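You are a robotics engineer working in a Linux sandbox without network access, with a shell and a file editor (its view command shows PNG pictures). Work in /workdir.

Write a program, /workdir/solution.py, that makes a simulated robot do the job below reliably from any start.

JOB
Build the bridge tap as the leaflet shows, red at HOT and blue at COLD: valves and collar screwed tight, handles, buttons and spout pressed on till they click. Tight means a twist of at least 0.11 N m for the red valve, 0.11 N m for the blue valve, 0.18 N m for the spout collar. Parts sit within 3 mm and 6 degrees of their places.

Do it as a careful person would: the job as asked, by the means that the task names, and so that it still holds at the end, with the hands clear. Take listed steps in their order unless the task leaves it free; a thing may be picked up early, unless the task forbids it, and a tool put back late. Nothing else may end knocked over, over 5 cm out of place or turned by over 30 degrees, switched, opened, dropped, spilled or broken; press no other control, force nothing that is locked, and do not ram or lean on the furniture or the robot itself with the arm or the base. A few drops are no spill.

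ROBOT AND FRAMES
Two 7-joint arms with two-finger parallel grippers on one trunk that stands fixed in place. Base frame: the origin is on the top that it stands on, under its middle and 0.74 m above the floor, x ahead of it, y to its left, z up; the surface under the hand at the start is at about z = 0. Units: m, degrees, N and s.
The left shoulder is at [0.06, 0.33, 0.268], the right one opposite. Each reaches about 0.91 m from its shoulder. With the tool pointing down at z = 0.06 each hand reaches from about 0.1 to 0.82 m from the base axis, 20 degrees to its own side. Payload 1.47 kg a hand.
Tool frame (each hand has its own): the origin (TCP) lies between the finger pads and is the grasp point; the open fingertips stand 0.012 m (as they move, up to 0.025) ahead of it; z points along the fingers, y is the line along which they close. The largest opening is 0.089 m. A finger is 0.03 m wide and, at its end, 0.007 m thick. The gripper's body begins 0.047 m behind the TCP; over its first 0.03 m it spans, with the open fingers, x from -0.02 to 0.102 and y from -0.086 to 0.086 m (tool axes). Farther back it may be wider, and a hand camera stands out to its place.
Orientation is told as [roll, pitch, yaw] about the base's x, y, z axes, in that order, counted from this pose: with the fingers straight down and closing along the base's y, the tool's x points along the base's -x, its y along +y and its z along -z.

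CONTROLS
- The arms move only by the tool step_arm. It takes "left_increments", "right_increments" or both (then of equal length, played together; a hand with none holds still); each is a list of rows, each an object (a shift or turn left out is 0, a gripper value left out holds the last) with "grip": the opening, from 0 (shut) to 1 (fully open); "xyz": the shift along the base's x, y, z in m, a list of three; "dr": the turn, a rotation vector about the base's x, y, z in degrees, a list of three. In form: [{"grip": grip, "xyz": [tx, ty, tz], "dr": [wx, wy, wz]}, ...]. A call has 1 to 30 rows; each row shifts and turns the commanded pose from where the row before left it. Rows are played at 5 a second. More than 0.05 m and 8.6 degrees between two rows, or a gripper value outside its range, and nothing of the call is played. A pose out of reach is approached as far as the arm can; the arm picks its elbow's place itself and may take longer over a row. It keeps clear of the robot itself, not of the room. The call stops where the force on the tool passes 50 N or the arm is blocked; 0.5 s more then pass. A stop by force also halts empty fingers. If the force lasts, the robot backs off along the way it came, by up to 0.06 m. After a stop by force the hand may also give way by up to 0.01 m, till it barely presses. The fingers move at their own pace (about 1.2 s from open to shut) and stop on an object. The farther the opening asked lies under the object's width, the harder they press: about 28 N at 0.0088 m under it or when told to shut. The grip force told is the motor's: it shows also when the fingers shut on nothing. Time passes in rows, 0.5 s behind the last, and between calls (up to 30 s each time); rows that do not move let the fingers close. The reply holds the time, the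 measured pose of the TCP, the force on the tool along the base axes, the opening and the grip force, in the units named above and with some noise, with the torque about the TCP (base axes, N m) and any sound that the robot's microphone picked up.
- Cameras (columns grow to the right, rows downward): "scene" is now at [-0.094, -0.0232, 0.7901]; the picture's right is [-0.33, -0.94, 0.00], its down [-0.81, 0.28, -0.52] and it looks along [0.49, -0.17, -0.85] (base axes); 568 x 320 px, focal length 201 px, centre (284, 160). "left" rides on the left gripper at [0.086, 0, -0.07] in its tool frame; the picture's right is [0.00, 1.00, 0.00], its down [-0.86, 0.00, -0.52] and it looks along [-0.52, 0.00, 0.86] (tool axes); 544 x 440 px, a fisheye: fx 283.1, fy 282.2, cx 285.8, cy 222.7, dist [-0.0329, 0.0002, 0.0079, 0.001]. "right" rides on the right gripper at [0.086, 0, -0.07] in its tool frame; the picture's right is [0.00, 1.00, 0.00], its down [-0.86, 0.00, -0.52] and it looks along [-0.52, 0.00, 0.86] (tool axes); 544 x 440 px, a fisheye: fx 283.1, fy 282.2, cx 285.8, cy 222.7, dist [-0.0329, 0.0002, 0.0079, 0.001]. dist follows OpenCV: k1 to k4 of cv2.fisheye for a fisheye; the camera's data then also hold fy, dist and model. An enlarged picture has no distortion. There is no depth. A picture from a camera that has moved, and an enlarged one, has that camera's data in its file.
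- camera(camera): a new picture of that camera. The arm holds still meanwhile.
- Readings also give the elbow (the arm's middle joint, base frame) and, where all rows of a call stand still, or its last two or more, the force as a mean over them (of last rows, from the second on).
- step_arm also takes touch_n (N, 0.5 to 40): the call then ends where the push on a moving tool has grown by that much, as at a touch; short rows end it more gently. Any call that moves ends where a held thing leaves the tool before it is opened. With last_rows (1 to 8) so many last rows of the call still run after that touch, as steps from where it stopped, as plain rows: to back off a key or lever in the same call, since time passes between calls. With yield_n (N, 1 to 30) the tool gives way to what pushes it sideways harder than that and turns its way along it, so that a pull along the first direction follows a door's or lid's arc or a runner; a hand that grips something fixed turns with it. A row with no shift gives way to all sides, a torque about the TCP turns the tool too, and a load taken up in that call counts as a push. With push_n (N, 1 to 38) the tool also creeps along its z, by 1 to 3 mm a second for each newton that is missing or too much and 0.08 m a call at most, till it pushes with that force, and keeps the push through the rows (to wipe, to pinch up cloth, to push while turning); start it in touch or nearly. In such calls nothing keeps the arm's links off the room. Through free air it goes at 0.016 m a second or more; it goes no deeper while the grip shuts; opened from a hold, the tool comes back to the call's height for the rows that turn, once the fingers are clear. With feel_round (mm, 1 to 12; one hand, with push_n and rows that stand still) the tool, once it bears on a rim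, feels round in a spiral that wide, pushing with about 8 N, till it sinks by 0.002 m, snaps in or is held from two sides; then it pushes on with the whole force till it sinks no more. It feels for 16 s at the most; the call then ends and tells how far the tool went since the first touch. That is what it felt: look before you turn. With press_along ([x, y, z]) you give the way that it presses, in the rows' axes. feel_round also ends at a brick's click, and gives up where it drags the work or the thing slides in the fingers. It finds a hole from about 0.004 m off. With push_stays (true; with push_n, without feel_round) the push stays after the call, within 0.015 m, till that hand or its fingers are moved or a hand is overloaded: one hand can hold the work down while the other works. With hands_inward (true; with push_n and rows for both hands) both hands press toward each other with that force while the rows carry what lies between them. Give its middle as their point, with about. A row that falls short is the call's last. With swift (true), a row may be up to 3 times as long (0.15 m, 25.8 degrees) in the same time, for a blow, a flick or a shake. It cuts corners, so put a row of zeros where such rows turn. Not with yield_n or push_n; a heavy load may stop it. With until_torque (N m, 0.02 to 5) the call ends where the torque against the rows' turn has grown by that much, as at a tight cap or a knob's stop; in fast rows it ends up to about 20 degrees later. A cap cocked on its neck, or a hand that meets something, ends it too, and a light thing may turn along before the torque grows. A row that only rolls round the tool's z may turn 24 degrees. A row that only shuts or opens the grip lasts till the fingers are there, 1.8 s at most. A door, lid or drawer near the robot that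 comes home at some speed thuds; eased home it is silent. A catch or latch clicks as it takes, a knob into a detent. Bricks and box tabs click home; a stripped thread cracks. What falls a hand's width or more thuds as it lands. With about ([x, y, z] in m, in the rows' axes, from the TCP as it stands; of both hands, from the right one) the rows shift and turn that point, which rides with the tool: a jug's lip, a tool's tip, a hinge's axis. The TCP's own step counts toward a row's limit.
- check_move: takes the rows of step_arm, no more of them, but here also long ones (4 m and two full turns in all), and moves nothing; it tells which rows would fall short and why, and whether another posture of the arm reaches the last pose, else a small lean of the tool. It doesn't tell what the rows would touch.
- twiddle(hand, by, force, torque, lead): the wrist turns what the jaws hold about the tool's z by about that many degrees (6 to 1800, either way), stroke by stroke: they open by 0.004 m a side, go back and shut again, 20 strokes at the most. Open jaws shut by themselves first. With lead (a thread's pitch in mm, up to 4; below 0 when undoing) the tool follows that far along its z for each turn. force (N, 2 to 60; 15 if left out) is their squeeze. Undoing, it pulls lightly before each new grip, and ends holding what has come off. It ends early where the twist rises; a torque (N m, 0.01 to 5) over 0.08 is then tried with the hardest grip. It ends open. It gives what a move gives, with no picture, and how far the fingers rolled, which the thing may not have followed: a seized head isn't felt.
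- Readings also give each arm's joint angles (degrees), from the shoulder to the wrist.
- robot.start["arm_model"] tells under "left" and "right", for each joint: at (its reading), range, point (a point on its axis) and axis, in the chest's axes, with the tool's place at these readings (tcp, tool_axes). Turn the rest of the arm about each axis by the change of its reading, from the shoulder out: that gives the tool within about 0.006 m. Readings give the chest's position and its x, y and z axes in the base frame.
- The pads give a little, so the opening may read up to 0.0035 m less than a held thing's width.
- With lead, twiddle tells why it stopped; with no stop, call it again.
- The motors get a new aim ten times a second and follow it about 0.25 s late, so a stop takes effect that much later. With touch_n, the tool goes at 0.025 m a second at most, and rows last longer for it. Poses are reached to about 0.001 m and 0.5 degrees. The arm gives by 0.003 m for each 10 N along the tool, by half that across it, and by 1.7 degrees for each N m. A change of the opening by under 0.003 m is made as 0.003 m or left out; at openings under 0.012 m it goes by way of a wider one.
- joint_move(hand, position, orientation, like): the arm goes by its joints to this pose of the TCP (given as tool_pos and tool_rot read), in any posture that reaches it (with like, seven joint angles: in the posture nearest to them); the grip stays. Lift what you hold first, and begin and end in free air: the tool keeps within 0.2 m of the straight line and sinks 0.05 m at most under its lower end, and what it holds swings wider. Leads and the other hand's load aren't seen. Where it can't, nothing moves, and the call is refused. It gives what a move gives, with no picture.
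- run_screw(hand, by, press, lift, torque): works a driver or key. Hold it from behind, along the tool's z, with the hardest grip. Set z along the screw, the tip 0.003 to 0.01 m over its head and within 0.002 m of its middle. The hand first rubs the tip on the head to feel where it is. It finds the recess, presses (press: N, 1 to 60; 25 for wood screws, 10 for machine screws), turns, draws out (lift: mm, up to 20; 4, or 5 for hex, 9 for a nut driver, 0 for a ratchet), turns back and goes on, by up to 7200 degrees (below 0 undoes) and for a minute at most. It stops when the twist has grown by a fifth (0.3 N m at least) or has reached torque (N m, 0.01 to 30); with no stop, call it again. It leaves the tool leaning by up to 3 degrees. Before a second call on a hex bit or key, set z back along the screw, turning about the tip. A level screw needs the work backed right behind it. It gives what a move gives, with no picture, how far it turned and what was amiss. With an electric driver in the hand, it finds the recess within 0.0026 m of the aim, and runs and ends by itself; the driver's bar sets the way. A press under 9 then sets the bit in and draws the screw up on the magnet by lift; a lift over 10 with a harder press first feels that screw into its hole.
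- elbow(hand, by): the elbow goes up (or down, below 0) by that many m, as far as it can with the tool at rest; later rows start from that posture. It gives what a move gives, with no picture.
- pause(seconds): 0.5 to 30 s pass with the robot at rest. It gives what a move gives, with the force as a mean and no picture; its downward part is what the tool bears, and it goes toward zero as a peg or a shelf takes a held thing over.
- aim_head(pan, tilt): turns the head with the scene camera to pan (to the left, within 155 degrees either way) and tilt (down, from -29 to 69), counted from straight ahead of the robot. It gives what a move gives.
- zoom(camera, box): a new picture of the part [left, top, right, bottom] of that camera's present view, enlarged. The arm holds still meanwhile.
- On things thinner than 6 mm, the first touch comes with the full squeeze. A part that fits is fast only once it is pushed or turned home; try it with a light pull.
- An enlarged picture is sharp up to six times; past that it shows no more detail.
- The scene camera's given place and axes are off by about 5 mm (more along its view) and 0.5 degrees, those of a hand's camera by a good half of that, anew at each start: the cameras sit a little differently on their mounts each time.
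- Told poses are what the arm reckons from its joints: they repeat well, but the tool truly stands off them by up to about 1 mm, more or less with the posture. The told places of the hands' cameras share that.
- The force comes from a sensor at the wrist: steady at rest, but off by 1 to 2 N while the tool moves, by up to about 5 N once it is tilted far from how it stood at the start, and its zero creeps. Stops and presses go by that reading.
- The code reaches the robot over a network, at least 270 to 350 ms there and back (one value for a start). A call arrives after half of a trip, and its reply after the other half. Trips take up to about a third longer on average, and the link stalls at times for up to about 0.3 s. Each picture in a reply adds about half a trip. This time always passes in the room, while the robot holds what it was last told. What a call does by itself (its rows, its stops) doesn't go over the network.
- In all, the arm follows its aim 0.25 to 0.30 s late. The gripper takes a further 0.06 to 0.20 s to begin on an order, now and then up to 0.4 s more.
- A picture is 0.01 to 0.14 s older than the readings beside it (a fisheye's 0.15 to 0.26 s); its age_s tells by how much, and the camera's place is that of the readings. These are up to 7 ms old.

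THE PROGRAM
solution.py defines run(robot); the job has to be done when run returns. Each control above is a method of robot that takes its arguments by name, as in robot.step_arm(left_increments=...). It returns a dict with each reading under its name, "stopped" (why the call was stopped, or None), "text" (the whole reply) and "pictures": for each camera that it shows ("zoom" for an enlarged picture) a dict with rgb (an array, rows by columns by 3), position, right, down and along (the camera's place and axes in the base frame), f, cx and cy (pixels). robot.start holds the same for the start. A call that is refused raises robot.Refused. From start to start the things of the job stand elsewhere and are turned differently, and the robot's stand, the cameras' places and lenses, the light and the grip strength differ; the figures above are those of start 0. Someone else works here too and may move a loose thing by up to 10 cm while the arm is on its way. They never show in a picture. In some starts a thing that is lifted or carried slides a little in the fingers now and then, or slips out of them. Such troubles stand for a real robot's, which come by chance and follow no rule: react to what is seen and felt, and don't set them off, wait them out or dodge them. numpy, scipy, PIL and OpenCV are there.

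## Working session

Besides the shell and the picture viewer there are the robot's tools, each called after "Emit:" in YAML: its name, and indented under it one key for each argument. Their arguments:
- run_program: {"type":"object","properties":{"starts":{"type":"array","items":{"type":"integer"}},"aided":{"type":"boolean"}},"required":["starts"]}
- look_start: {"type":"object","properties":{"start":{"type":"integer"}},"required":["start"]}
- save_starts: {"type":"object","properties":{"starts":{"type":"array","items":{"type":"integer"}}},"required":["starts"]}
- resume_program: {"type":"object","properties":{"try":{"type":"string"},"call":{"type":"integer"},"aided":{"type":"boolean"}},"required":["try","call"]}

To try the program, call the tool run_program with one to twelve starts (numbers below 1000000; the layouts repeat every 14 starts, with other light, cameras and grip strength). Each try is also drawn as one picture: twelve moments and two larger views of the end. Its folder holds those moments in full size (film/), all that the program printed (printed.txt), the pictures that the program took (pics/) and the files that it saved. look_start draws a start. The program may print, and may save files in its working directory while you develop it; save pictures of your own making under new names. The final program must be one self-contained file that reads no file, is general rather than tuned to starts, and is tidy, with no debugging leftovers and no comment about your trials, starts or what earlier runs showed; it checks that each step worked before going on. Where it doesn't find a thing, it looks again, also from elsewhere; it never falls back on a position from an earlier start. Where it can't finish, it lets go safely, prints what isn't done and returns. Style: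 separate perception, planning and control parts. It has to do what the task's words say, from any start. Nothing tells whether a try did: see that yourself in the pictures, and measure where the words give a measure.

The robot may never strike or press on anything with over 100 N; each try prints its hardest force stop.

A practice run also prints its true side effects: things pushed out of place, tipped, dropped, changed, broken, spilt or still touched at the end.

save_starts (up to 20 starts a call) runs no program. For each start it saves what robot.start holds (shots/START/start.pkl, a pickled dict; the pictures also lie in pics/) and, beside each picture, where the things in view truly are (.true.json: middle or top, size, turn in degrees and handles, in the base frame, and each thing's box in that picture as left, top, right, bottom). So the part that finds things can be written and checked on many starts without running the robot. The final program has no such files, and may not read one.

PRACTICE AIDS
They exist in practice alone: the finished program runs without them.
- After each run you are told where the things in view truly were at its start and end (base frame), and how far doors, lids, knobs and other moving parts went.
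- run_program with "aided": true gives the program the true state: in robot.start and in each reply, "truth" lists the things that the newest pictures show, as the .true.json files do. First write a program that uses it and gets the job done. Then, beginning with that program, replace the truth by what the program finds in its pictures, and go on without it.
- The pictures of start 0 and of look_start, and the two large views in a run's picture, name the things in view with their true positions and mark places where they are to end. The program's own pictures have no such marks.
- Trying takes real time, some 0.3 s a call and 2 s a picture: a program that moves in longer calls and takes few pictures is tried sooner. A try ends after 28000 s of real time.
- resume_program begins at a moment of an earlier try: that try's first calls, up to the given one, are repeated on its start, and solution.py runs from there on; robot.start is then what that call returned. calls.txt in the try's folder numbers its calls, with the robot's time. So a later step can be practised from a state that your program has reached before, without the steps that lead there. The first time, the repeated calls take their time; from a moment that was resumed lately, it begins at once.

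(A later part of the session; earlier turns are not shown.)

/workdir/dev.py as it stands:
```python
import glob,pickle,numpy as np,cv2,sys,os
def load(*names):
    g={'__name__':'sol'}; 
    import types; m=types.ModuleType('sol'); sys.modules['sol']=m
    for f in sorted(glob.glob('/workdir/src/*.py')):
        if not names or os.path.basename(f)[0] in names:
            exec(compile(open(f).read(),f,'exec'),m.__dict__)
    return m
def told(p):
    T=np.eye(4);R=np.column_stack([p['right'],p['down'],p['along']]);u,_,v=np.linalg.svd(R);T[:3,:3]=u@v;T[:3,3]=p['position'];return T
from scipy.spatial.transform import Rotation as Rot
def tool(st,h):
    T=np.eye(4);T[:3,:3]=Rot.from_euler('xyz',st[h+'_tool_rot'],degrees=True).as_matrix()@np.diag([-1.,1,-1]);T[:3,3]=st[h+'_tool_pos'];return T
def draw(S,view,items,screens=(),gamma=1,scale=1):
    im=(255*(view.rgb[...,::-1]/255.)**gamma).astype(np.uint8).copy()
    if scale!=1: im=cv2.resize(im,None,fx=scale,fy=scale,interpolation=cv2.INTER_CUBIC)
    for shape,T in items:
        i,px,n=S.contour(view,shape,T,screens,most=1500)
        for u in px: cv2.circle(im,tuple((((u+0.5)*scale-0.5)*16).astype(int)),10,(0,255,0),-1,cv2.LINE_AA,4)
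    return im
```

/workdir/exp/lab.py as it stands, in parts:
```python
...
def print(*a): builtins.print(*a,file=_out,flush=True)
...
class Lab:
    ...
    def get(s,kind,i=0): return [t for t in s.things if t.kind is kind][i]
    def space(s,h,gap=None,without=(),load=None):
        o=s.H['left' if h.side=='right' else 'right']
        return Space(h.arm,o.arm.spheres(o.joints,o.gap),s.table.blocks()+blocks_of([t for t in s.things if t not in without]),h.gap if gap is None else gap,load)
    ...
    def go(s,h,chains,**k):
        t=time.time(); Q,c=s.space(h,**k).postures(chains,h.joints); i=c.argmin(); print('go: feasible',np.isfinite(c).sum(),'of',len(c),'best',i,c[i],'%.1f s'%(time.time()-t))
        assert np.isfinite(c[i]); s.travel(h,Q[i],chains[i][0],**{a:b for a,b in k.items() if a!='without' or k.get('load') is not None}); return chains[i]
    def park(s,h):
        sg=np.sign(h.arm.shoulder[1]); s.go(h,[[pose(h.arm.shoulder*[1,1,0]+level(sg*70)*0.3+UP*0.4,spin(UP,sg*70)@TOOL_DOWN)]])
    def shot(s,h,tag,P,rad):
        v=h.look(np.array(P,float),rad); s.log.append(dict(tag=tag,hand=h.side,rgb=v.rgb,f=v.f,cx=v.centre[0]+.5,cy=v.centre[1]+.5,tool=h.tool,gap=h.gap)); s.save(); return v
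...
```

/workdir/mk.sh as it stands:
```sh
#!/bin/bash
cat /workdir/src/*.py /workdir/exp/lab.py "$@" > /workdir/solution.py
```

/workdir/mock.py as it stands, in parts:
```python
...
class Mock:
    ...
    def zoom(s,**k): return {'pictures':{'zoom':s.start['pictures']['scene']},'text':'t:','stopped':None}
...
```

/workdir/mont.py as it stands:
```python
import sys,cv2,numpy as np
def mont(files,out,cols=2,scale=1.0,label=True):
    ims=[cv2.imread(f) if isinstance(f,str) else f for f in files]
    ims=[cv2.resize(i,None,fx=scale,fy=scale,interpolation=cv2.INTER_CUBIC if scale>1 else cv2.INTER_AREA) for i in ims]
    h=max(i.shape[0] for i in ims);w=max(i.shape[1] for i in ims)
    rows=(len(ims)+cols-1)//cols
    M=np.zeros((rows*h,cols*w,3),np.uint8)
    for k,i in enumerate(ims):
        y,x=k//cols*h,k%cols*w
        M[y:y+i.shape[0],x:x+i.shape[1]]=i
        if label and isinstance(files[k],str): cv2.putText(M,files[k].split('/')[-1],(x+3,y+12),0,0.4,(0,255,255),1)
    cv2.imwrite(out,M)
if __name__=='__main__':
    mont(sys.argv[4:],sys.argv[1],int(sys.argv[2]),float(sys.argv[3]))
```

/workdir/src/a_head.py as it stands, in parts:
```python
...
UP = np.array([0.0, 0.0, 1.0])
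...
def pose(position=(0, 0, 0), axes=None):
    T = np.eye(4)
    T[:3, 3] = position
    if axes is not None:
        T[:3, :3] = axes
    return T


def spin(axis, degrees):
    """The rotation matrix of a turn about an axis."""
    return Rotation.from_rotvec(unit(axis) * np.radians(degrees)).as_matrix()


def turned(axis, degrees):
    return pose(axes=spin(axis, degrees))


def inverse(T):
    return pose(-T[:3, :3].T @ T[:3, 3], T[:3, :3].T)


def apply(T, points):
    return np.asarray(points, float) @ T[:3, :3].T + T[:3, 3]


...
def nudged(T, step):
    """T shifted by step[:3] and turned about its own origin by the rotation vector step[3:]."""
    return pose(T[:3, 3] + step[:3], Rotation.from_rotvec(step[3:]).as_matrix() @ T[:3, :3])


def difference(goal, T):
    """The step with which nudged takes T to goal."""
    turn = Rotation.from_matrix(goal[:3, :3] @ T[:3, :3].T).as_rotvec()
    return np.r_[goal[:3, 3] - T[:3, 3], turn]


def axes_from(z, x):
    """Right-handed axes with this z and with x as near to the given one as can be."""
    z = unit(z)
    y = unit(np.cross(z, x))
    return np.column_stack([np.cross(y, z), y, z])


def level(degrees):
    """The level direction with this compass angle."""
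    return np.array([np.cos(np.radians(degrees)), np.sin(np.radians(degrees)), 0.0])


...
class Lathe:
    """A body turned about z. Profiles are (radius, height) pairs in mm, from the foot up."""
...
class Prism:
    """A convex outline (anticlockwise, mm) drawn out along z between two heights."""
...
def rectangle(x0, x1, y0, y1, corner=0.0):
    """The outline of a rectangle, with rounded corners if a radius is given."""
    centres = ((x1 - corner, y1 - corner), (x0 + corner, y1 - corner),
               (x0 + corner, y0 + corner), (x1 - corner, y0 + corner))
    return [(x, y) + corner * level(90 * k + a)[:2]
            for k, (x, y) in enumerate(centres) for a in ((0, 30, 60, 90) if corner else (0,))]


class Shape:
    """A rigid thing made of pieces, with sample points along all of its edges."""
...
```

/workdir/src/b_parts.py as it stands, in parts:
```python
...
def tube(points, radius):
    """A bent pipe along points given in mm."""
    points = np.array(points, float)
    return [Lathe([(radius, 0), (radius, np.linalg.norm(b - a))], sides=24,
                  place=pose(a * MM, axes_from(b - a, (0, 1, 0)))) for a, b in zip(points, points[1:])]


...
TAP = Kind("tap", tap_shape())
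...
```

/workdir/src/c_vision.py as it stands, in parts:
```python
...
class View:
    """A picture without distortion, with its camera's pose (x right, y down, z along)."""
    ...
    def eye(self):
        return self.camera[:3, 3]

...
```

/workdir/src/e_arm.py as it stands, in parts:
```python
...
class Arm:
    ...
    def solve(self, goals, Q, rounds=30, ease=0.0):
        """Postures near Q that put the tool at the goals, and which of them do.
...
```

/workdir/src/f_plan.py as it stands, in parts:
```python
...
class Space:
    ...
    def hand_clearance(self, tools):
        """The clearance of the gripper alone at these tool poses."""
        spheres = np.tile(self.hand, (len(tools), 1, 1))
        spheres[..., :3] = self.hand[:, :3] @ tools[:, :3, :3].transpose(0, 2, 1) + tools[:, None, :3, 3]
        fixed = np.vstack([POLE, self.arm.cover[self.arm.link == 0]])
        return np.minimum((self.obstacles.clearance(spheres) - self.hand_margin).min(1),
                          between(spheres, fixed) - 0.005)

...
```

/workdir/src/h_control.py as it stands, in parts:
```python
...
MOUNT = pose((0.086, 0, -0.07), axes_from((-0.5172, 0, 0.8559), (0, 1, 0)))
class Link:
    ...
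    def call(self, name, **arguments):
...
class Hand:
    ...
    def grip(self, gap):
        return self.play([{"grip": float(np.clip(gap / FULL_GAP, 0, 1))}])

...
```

View /workdir/m.png

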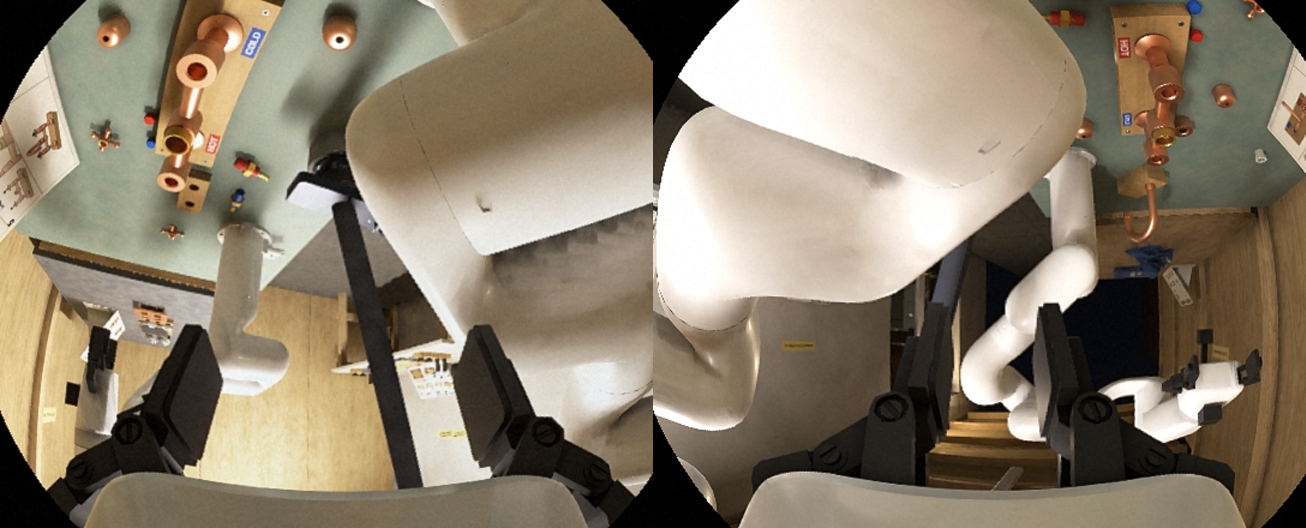

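```bash
cd /workdir && cat > exp/e6.py <<'E'
def watch2(L,h,P,az,els,dists,tag,rad):
    ch=[]
    for el in els:
      for d in dists:
        for da in (0,-10,10,-20,20):
            a=-(level(az+da)*np.cos(np.radians(el))+UP*np.sin(np.radians(el)))
            for roll in (0,180,90,-90):
                ch.append([pose(np.array(P)-a*d,axes_from(a,np.cross(UP,a)))@turned(UP,roll)@inverse(MOUNT)])
    ch=np.array(ch); ch=ch[L.space(h).hand_clearance(ch[:,0])>0.02]
    try: L.go(h,ch)
    except (AssertionError,Trouble,ValueError) as e: print('fail',tag,az,e); return
    L.shot(h,tag,P,rad)
def run(robot):
    L=Lab(robot); l,r=L.H['left'],L.H['right']
    L.park(r)
    for az,el in ((0,(35,)),(60,(15,25)),(120,(10,20)),(170,(10,25)),(30,(55,))): watch2(L,l,(0,0,0.09),az,el,(0.28,0.35),'pole',0.12)
    for az,el in ((100,(10,20)),(150,(25,)),(130,(50,))): watch2(L,l,(0.57,0.05,0.13),az,el,(0.45,0.55),'leaflet',0.26)
    for az,el in ((0,(50,)),(90,(60,))): watch2(L,l,(0.2,0.2,0.02),az,el,(0.2,0.25),'vblock',0.075)
    for az,el in ((120,(40,)),(0,(50,))): watch2(L,l,(0.371,-0.097,0.016),az,el,(0.2,0.25),'shroud',0.03)
    L.park(l)
    for az,el in ((-35,(5,15)),(30,(15,25)),(145,(10,25)),(-120,(20,30)),(-35,(60,))): watch2(L,r,(0.219,-0.471,0.09),az,el,(0.28,0.35),'spout',0.11)
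    for az,el in ((-90,(30,)),(180,(50,)),(-140,(65,))): watch2(L,r,(0.535,-0.325,0.013),az,el,(0.18,0.22),'bush',0.03)
    for az,el in ((-90,(30,45)),(0,(50,)),(180,(45,60))): watch2(L,r,(0.23,-0.05,0.09),az,el,(0.28,0.35),'tap',0.15)
    for g in (0.0888,0.045):
        r.grip(g); L.link.call('pause',seconds=0.5); L.shot(r,'fingers',apply(r.tool,(0,0,0)),0.06)
E
./mk.sh exp/e6.py && time python3 mock.py | grep -E "fail|go:|route"
```

```text
go: feasible 8 of 8 best 1 0.5191087912638581 0.1 s
route 3 0.1 s
go: feasible 20 of 24 best 8 0.19110574898032506 0.3 s
route 2 0.0 s
go: feasible 40 of 40 best 15 0.24896646310119067 0.4 s
route 2 0.0 s
go: feasible 10 of 10 best 6 0.3365765270576607 0.1 s
route 2 0.1 s
go: feasible 33 of 35 best 31 0.3286519763174043 0.7 s
route 2 0.1 s
go: feasible 40 of 40 best 28 0.15613785873860436 0.8 s
route 2 0.0 s
go: feasible 54 of 66 best 26 0.1569302751301219 1.5 s
route 2 0.0 s
go: feasible 33 of 40 best 23 0.2429939673492728 0.6 s
route 2 0.1 s
go: feasible 38 of 40 best 35 0.34235067244950984 0.8 s
route 2 0.1 s
real	0m23.116s
user	0m18.615s
sys	0m4.167s
```

Emit:
run_program:
  starts: [1]
  aided: true

```text
start 1: the program ran to its end; ended at 154 s after 76 calls; force stops 0; side effects: none; picture: runs/009_start1/film.png
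truly, at the start (base frame, m): valve shroud middle [0.108, -0.185, 0.016], turned 39.0 degrees; valve shroud middle [0.371, -0.097, 0.016], turned 42.0 degrees; nylon bush middle [0.535, -0.325, 0.013], turned 41.0 degrees; red valve middle [0.113, 0.092, 0.012], turned -107.0 degrees; cross handle middle [0.226, 0.371, 0.011], turned -83.0 degrees; red index button middle [0.299, 0.042, 0.008], turned -1.0 degrees; blue valve middle [0.115, 0.192, 0.012], turned -179.0 degrees; cross handle middle [0.379, 0.111, 0.011], turned 74.0 degrees; blue index button middle [0.291, 0.095, 0.008], turned -177.0 degrees; spout collar middle [0.305, -0.199, 0.013], turned 147.0 degrees; swan neck spout middle [0.219, -0.471, 0.092], turned -35.0 degrees; leaflet middle [0.573, 0.011, 0.133], turned -81.0 degrees; spout block middle [0.231, -0.453, 0.02], turned -35.0 degrees; valve block middle [0.2, 0.2, 0.01], turned -90.0 degrees
truly, at the end (base frame, m): valve shroud middle [0.108, -0.185, 0.016], turned 39.0 degrees; valve shroud middle [0.371, -0.097, 0.016], turned 42.0 degrees; nylon bush middle [0.535, -0.325, 0.013], turned 41.0 degrees; red valve middle [0.113, 0.092, 0.012], turned -107.0 degrees; cross handle middle [0.226, 0.371, 0.011], turned -83.0 degrees; red index button middle [0.299, 0.042, 0.008], turned -1.0 degrees; blue valve middle [0.115, 0.192, 0.012], turned -179.0 degrees; cross handle middle [0.379, 0.111, 0.011], turned 74.0 degrees; blue index button middle [0.291, 0.095, 0.008], turned -177.0 degrees; spout collar middle [0.305, -0.199, 0.013], turned 147.0 degrees; swan neck spout middle [0.219, -0.471, 0.092], turned -35.0 degrees; valve block middle [0.2, 0.2, 0.01], turned -90.0 degrees
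```

```bash
cd /workdir && grep -E "fail|posture err" runs/009_start1/out.txt | tr '\n' ';'; python3 - <<'E'
import pickle,cv2
from mont import mont
L=pickle.load(open('runs/009_start1/log.pkl','rb')); print([(i,l['tag']) for i,l in enumerate(L)])
mont([l['rgb'][...,::-1].copy() for l in L],'m.png',6,0.48)
E
```

```text
   posture err [-7.7  5.1 -1.3  1.1  3.5 -5.6 -5.9];   posture err [-1.9 -0.2  1.9 -0.   0.4  0.1 -0.4];   posture err [-1.3  0.1  1.4 -0.1 -0.1  0.   0.1];   posture err [-3.9 -0.3  3.6  0.1  0.9 -0.5 -0.7];   posture err [-1.2  0.2  1.2 -0.1  0.2 -0.  -0.3];   posture err [-2.1  0.1  1.5 -0.1  0.9 -0.  -1.2];   posture err [ 0.5 -0.3 -0.4  0.2 -0.3 -0.2  0.5];   posture err [-0.8  0.   0.6 -0.1  0.6  0.5 -0.3];   posture err [ 0.6 -0.3 -0.4  0.3 -0.3 -0.3  0.2];   posture err [ 1.7 -0.3 -1.6  0.4  0.1 -0.2 -0. ];   posture err [-1.4 -0.   1.4 -0.1  0.3  0.3  0. ];   posture err [-1.5  0.1  1.6 -0.2 -0.4  0.3  0.6];   posture err [-0.6  0.   0.7 -0.1 -0.2  0.2  0.1];   posture err [-25.9  16.7  -7.9   3.9  10.  -20.  -19.8];   posture err [ 0.8  0.2 -0.7 -0.2  0.   0.1  0. ];   posture err [ 0.1  0.1  0.1 -0.1 -0.2  0.   0.1];   posture err [ 5.3  0.7 -5.  -0.4  0.7  0.8 -1.2];   posture err [ 1.2  0.2 -1.2 -0.2  0.   0.3 -0.1];   posture err [ 2.4  0.1 -2.2 -0.2 -0.2 -0.   0.2];   posture err [-3.6  0.   3.8  0.3 -0.9 -0.6  0.4];   posture err [ 5.7  0.  -5.7  0.1 -0.8 -0.   0.8];   posture err [-0.9  0.1  0.8 -0.1 -0.   0.1  0.1];   posture err [-0.6 -0.1  0.7  0.1 -0.1 -0.2  0.3];   posture err [-5.3 -0.1  5.2 -0.1  0.2  0.3 -0.2];   posture err [ 1.1  0.2 -0.6 -0.1 -0.8 -0.2  0.6];[(0, 'pole'), (1, 'pole'), (2, 'pole'), (3, 'pole'), (4, 'pole'), (5, 'leaflet'), (6, 'leaflet'), (7, 'leaflet'), (8, 'vblock'), (9, 'vblock'), (10, 'shroud'), (11, 'shroud'),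 (12, 'spout'), (13, 'spout'), (14, 'spout'), (15, 'spout'), (16, 'spout'), (17, 'bush'), (18, 'bush'), (19, 'bush'), (20, 'tap'), (21, 'tap'), (22, 'tap'), (23, 'fingers'), (24, 'fingers')]
```

View /workdir/m.png

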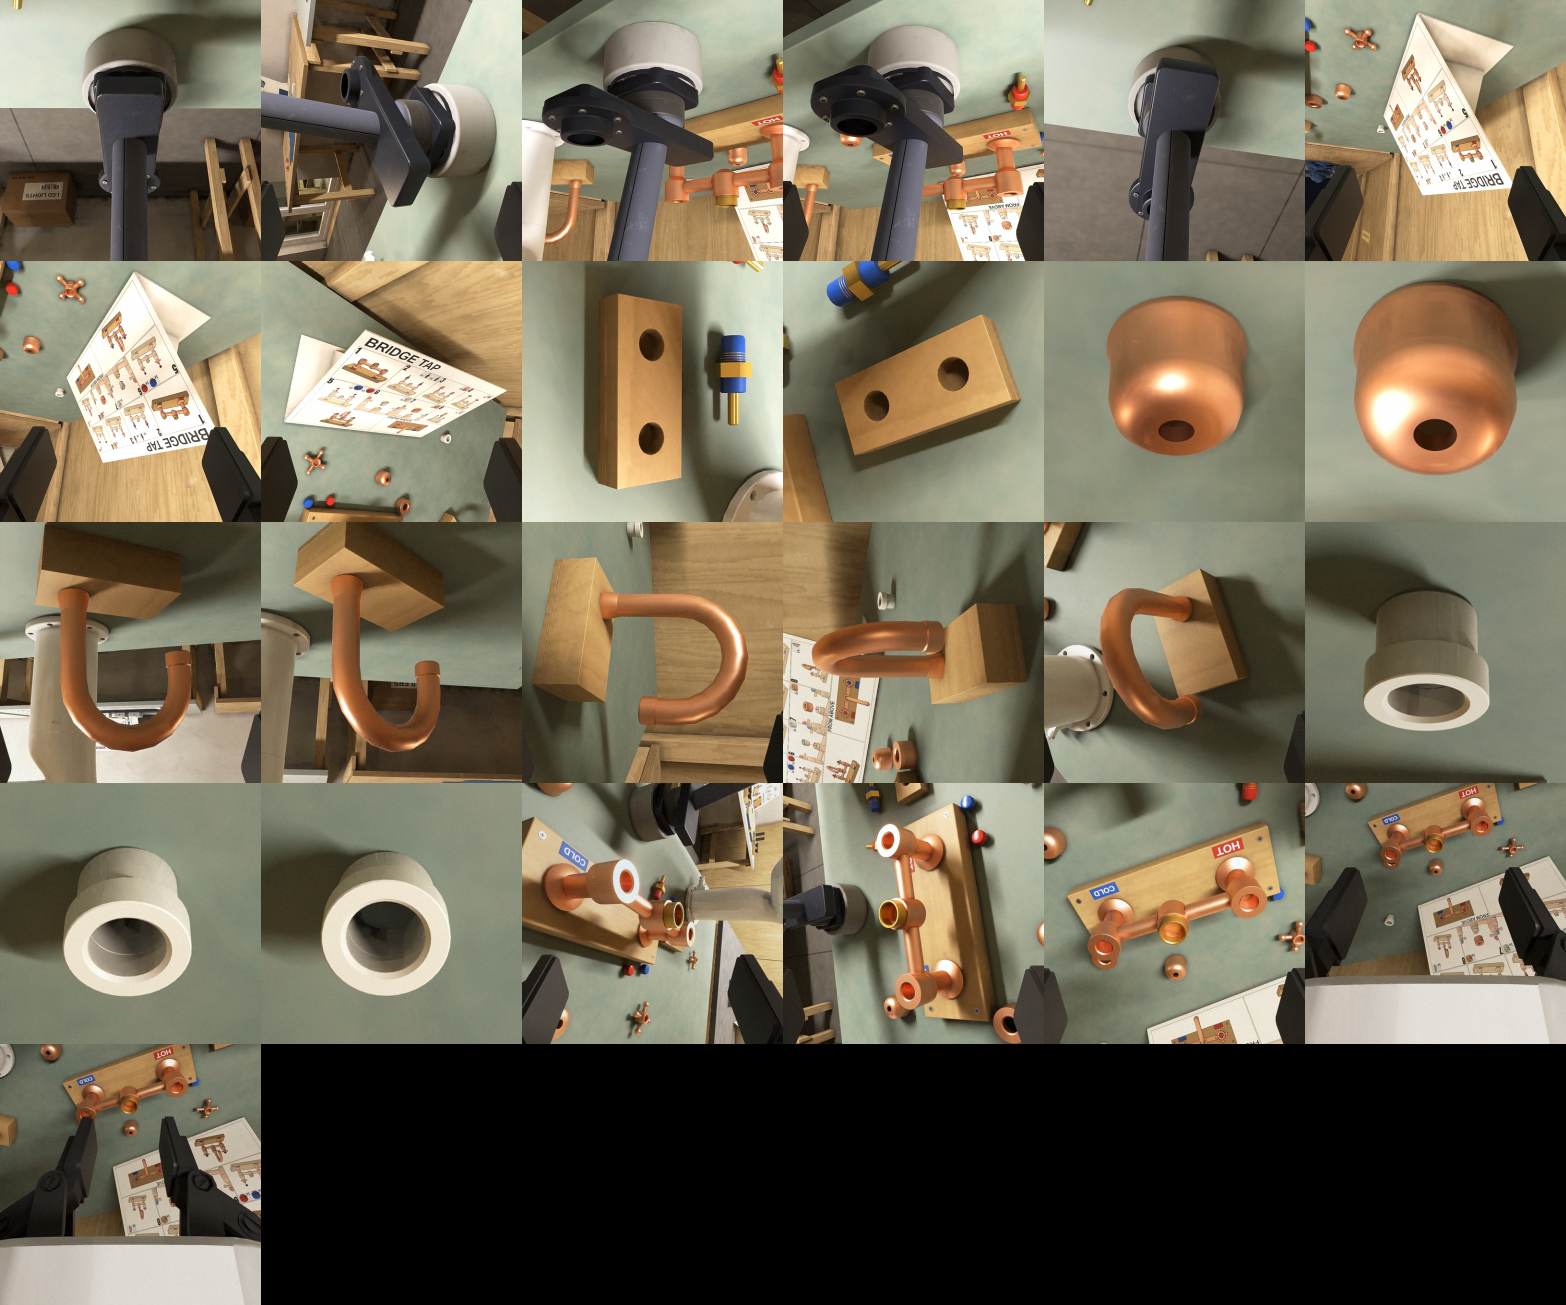

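```bash
cd /workdir && cat > c4.py <<'E'
from dev import *; import calib
from mont import mont
S=load('a','b','c','e','h')
L=pickle.load(open('runs/009_start1/log.pkl','rb'))
V=[S.View(l,np.eye(4)) for l in L]
def mount(P): return S.nudged(S.MOUNT,np.r_[np.array([P['tx'],P['ty'],P['tz']])/1000,np.radians([P['rx'],P['ry'],P['rz']])])
ML=mount(dict(tx=-0.03,ty=0.14,tz=0,rx=-0.035,ry=-0.13,rz=-0.28))
T=S.pose((0.23,-0.05,0))
P=calib.solve(S,lambda P:[(V[i],L[i]['tool']@mount(P),S.TAP.shape,T,()) for i in (20,21,22)],dict(tx=0,ty=0,tz=0,rx=0,ry=0,rz=0),['tx','ty','tz','rx','ry','rz'],[12,10,8,6,4,3,2,2],verbose=False); print(calib.fmt(P)); MR=mount(P)
M={'left':ML,'right':MR}; ims=[]
def place(P): return S.pose(np.array([P['x'],P['y'],P.get('z',0)])/1000,S.spin([0,0,1],P.get('yaw',0))@S.spin([0,1,0],P.get('pitch',0))@S.spin([1,0,0],P.get('roll',0)))
def fit(name,fn,P,ids,fix=(),reach=[20,15,12,10,8,6,4,3,2],show=2,slack=False):
    if slack:
        for i in ids[1:]: P[f'u{i}']=0;P[f'v{i}']=0
    def build(P):
        sh=fn(P); return [(V[i],L[i]['tool']@M[L[i]['hand']]@S.pose([P.get(f'u{i}',0)/1000,P.get(f'v{i}',0)/1000,0]),sh,place(P),()) for i in ids]
    if reach:
        P=calib.solve(S,build,P,[k for k in P if k in('x','y','yaw') and k not in fix] or list(P)[-1:],reach[:3],verbose=False)
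        P=calib.solve(S,build,P,[k for k in P if k not in fix],reach,prior={k:0.3 for k in P},verbose=False)
    print(name,calib.fmt(P))
    for it in build(P)[:show]: it[0].camera=it[1]; ims.append(draw(S,it[0],[it[2:4]],gamma=0.7))
def spout(P):
    R=P['R']; bow=[(R-R*np.cos(a),0,P['zc']+R*np.sin(a)) for a in np.radians(np.arange(0,181,15))]
    return S.Shape([S.Lathe([(P['rr'],P['z0']),(P['rr'],P['z1']),(P['r'],P['z2'])])]+S.tube([(0,0,P['z2'])]+bow+[(2*R,0,P['zn']+P['ln'])],P['r'])+[S.Lathe([(P['rn'],P['zn']),(P['rn'],P['zn']+P['ln'])],place=S.pose((2*R/1000,0,0)))],0.002)
if __name__=='__main__':
  fit('spout',spout,dict(x=247,y=-431,z=6,yaw=-125,pitch=2,R=50,zc=110,r=11,rr=13.5,z0=34,z1=37,z2=45,zn=80,ln=14,rn=12),[12,14,13,15,16],fix=('z',),show=4)
  fit('shroud',lambda P:S.Shape([S.Lathe([(P['rf'],0),(P['rf'],P['zf']),(P['r'],P['zg']),(P['r'],P['z1']),(P['r2'],P['z2']),(P['r3'],P['z3']),(P['r4'],P['h'])],[(P['rh'],0),(P['rh'],P['h'])])]),dict(x=371,y=-97,rf=18.5,zf=2,r=17.4,zg=5,z1=22,r2=16,z2=26,r3=13,z3=29.5,r4=9,h=31,rh=4.5),[10,11],fix=('h','z2','z3'),slack=True)
  fit('bush',lambda P:S.Shape([S.Lathe([(P['r0'],0),(P['r0'],P['z1']),(P['r'],P['z1']),(P['r'],P['h'])],[(P['rb'],0),(P['rb'],P['h']-P['cz']),(P['rc'],P['h'])])]),dict(r0=12.6,z1=15.5,r=15,h=25,rb=9.3,cz=1.2,rc=10.5,x=535,y=-325),[17,18,19],slack=True)
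  mont(ims,'m.png',4,0.7)
E
python3 c4.py
```

```text
tx=1.80 ty=1.04 tz=-2.59 rx=-0.36 ry=0.16 rz=-0.15
spout x=250.19 y=-427.91 z=6.00 yaw=-125.34 pitch=2.27 R=50.35 zc=110.09 r=10.99 rr=13.57 z0=34.05 z1=34.19 z2=32.25 zn=83.56 ln=12.11 rn=11.99
shroud x=371.41 y=-96.11 rf=19.57 zf=4.58 r=18.50 zg=5.48 z1=20.80 r2=16.90 z2=26.00 r3=14.02 z3=29.50 r4=9.00 h=31.00 rh=4.72 u11=-0.91 v11=-0.34
bush r0=12.81 z1=15.38 r=15.35 h=24.39 rb=9.40 cz=1.22 rc=10.64 x=535.57 y=-322.05 u18=1.15 v18=0.30 u19=0.86 v19=1.72
```

View /workdir/m.png

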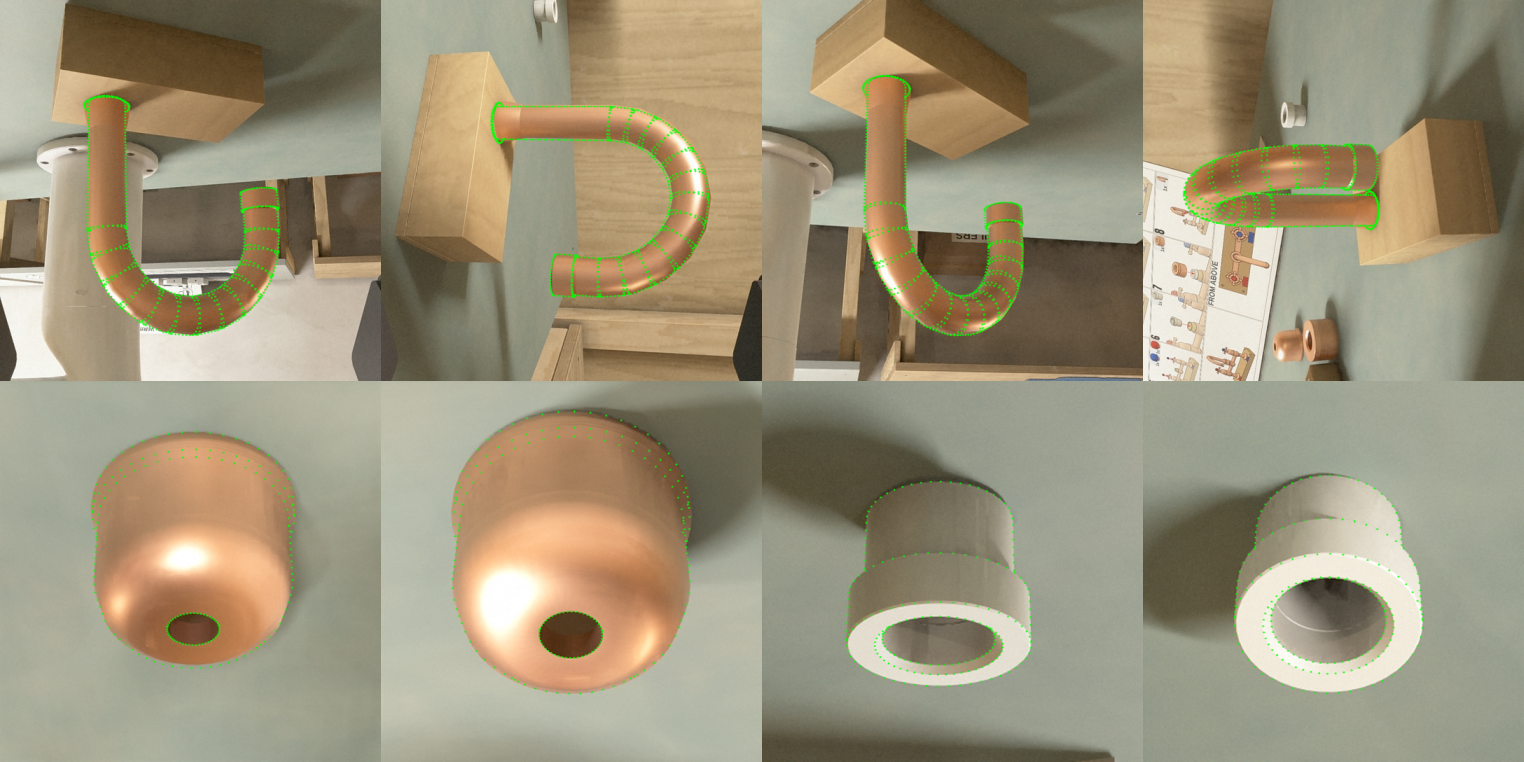

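```bash
cd /workdir && python3 - <<'E'
from dev import *; import json
S=load('a','b','c','e','h')
L=pickle.load(open('runs/009_start1/log.pkl','rb'))
J=sorted(glob.glob('runs/009_start1/pics/*zoom.json'))
np.set_printoptions(precision=2,suppress=True)
for l,j in zip(L,J):
    p=json.load(open(j)); d=S.difference(S.inverse(l['tool'])@told(p),S.MOUNT); print(l['tag'],l['hand'],d[:3]*1000,np.degrees(d[3:]),p['f'],p['age_s'])
E
grep travel runs/009_start1/out.txt | cut -c1-150 | tail -12; tail -20 runs/009_start1/calls.txt | tr '\n' ';'
```

```text
pole left [0.29 0.45 0.12] [0.05 0.04 0.05] 753.6 0.24
pole left [-0.29 -0.1   0.4 ] [-0.17  0.01 -0.  ] 587.2 0.218
pole left [ 0.15 -0.4  -0.03] [0.25 0.18 0.03] 756.5 0.214
pole left [ 0.18 -0.31  0.53] [ 0.12 -0.06  0.06] 583.6 0.227
pole left [0.02 0.58 0.33] [0.08 0.04 0.09] 753.1 0.227
leaflet left [-0.54 -0.39 -0.11] [0.01 0.18 0.16] 406.3 0.227
leaflet left [ 0.02 -0.41  0.14] [ 0.1  -0.01  0.08] 407.2 0.237
leaflet left [-0.11  0.99  0.75] [ 0.2  -0.1   0.09] 522.5 0.213
vblock left [ 0.8  -0.34  0.37] [ 0.01 -0.09 -0.04] 868.4 0.211
vblock left [-0.08 -0.13  0.46] [-0.05  0.01  0.07] 871.1 0.241
shroud left [-0.02 -0.15  0.55] [ 0.18 -0.26  0.04] 1890.1 0.214
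shroud left [-0.46  0.07  0.06] [-0.08  0.06 -0.08] 1796.2 0.213
spout right [-1.06 -0.28  0.06] [ 0.07  0.04 -0.06] 647.3 0.163
spout right [-0.54 -0.06 -0.91] [0.18 0.06 0.15] 828.0 0.163
spout right [ 0.27  1.27 -0.62] [ 0.19 -0.01  0.08] 647.3 0.167
spout right [ 0.4  -0.28 -0.58] [0.03 0.02 0.14] 831.0 0.172
spout right [ 0.03 -0.39 -0.48] [0.03 0.14 0.12] 647.3 0.177
bush right [ 0.22  0.63 -0.56] [ 0.   -0.07 -0.04] 1890.1 0.17
bush right [ 0.71 -0.01 -0.7 ] [-0.    0.03  0.01] 1890.1 0.173
bush right [ 0.56  0.49 -0.87] [-0.01 -0.12  0.11] 1890.1 0.17
tap right [1.41 1.07 0.35] [-0.19 -0.06  0.02] 447.3 0.179
tap right [ 0.42 -0.7  -0.23] [-0.    0.07  0.08] 587.2 0.16
tap right [ 0.22  0.07 -1.1 ] [ 0.08  0.38 -0.05] 586.3 0.174
fingers right [ 0.88 -0.06 -1.1 ] [ 0.   -0.    0.11] 368.8 0.184
fingers right [ 0.88 -0.06 -1.  ] [ 0.   -0.    0.11] 368.8 0.167
travel l t 87.6 [0.1622 0.6113 0.3999] [0.0, 0.0, 69.9] F [0.2 0.1 0. ] M [-0.01  0.02 -0.01] gap 0.0888 0.0 q [  23.6  -64.8  -38.7  113.1  -40.3  11
travel r t 94.7 [ 0.3737 -0.5125  0.1716] [0.4, -44.0, 164.7] F [-0.2 -0.5 -1. ] M [ 0.09  0.09 -0.06] gap 0.0888 0.1 q [-21.   19.5  -4.5 104.3  -6.3
travel r t 98.0 [ 0.4227 -0.4354  0.2275] [0.2, -34.0, -170.1] F [-0.4  0.3 -1.6] M [-0.06  0.1   0.04] gap 0.0888 0.0 q [-12.3   9.1   3.6 106.2 -11.
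travel r t 106.4 [ 0.0421 -0.4623  0.12  ] [81.8, 5.2, -74.2] F [ 0.4 -2.5  0.2] M [0.04 0.06 0.35] gap 0.0888 0.0 q [-134.2   16.8   -7.4  145.9   22
travel r t 112.1 [ 0.018  -0.5905  0.1742] [-72.8, 10.2, 100.5] F [ 0.3 -2.  -0.4] M [ 0.1  -0.02  0.28] gap 0.0888 0.0 q [-129.6   10.6   -5.4  133.7
travel r t 117.3 [ 0.2389 -0.5643  0.2424] [-34.1, 26.6, -161.8] F [ 0.1 -1.8  0.2] M [0.19 0.02 0.04] gap 0.0888 0.1 q [ -72.1   -6.8    0.5  125.3  
travel r t 123.5 [ 0.5204 -0.4048  0.1031] [-0.2, -28.9, 80.1] F [-0.3 -1.3  0.1] M [ 0.18 -0.03  0.  ] gap 0.0888 0.0 q [-29.4  14.1   9.3 123.7  33.
travel r t 127.9 [ 0.4918 -0.3402  0.1255] [0.0, -8.8, 19.8] F [-0.1 -0.4  0. ] M [ 0.07 -0.02  0.01] gap 0.0888 0.0 q [-13.6  -3.2  11.2 141.5   7.  
travel r t 130.8 [ 0.5233 -0.3346  0.1331] [0.2, 6.2, 39.9] F [-0.4 -0.1 -0.3] M [ 0.02 -0.06  0.01] gap 0.0888 0.0 q [-11.2   9.3  12.5 121.4  -7.   
travel r t 134.6 [ 0.3175 -0.1798  0.1775] [63.4, 15.1, 47.5] F [-0.1 -1.2 -1.4] M [ 0.2   0.15 -0.14] gap 0.0888 0.1 q [ -8.8  11.2  11.2 126.4  32.4
travel r t 140.8 [ 0.3786 -0.1137  0.2783] [-44.3, 23.3, -121.1] F [-0.2 -1.3 -0.6] M [ 0.2   0.03 -0.11] gap 0.0888 0.1 q [ -8.6  -4.8  16.8 121.8  4
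travel r t 146.1 [ 0.1456 -0.019   0.3219] [0.1, 0.8, -20.0] F [ 0.1  0.2 -0.1] M [-0.02  0.03  0.  ] gap 0.0888 0.0 q [ 44.1 -33.8  22.2 129.5  13.  
57 120.8 s joint_move;58 123.5 s joint_move;59 123.8 s zoom;60 127.9 s joint_move;61 128.3 s zoom;62 130.8 s joint_move;63 131.2 s zoom;64 134.6 s joint_move;65 134.9 s zoom;66 140.8 s joint_move;67 141.2 s zoom;68 144.5 s joint_move;69 146.1 s joint_move;70 146.5 s zoom;71 148.6 s step_arm;72 149.9 s pause;73 150.3 s zoom;74 152.2 s step_arm;75 153.5 s pause;76 153.9 s zoom;
```

```bash
cd /workdir && python3 - <<'E'
s=open('c4.py').read()
s=s.replace("V=[S.View","""import json
for l,j in zip(L,sorted(glob.glob('runs/009_start1/pics/*zoom.json'))): l['tool']=told(json.load(open(j)))@S.inverse(S.MOUNT)
V=[S.View""")
s=s.replace("dict(tx=0,ty=0,tz=0,rx=0,ry=0,rz=0),['tx'","dict(tx=0,ty=0,tz=0,rx=0,ry=0,rz=0),['tx'")
s=s.replace("  mont(ims","""  def pole(P):
    return S.Shape([S.Lathe([(P['r'],0),(P['r'],P['h'])]),S.Prism(S.rectangle(P['x0'],P['x1'],-P['w'],P['w']),P['z0'],P['z1'],S.pose()),S.Prism(S.rectangle(-P['a'],P['a'],-P['b'],P['b']),0,600,S.pose((P['px']/1000,0,P['z1']/1000),S.spin((0,1,0),P['lean'])))],0.003)
  fit('pole',pole,dict(x=0,y=0,r=53,h=45,x0=-125,x1=68,w=28,z0=104,z1=116,a=16,b=16,px=-3,lean=-9),[0,1,2,3,4],reach=None,show=5)
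  fit('leaflet',lambda P:S.Shape([S.Prism(S.rectangle(0,1,-210,210),0,297,S.pose((0,0,0),S.spin((0,1,0),P['lean'])))],0.005),dict(x=477,y=-4,yaw=9,lean=26.8),[5,6,7],show=3)
  fit('vblock',lambda P:S.Shape([S.Prism(S.rectangle(-55,55,-25,25),0,20)]+[S.Lathe([(P['r'],19.99),(P['r'],20.5)],place=S.pose((s*P['d']/1000,0,0))) for s in (-1,1)],0.002),dict(x=200,y=200,yaw=90,r=8,d=28),[8,9],show=2)
  mont(ims[4:6]+ims[8:],'m.png',4,0.7)
  0 and mont(ims""")
open('c4.py','w').write(s)
E
python3 c4.py
```

```text
tx=1.13 ty=-3.31 tz=-2.37 rx=-0.99 ry=-0.02 rz=-0.57
spout x=248.26 y=-427.59 z=6.00 yaw=-125.31 pitch=1.57 R=51.24 zc=110.05 r=11.02 rr=14.10 z0=35.60 z1=36.16 z2=39.69 zn=83.59 ln=12.53 rn=11.79
shroud x=371.05 y=-97.67 rf=19.63 zf=4.52 r=18.53 zg=5.54 z1=20.77 r2=16.92 z2=26.00 r3=14.04 z3=29.50 r4=9.00 h=31.00 rh=4.73 u11=-0.02 v11=0.15
bush r0=12.59 z1=15.77 r=15.45 h=23.67 rb=9.26 cz=1.14 rc=9.46 x=536.69 y=-319.81 u18=4.34 v18=1.17 u19=3.02 v19=2.39
pole x=0.00 y=0.00 r=53.00 h=45.00 x0=-125.00 x1=68.00 w=28.00 z0=104.00 z1=116.00 a=16.00 b=16.00 px=-3.00 lean=-9.00
leaflet x=477.45 y=-3.23 yaw=8.67 lean=29.36
vblock x=199.48 y=200.02 yaw=89.88 r=9.70 d=28.03
```

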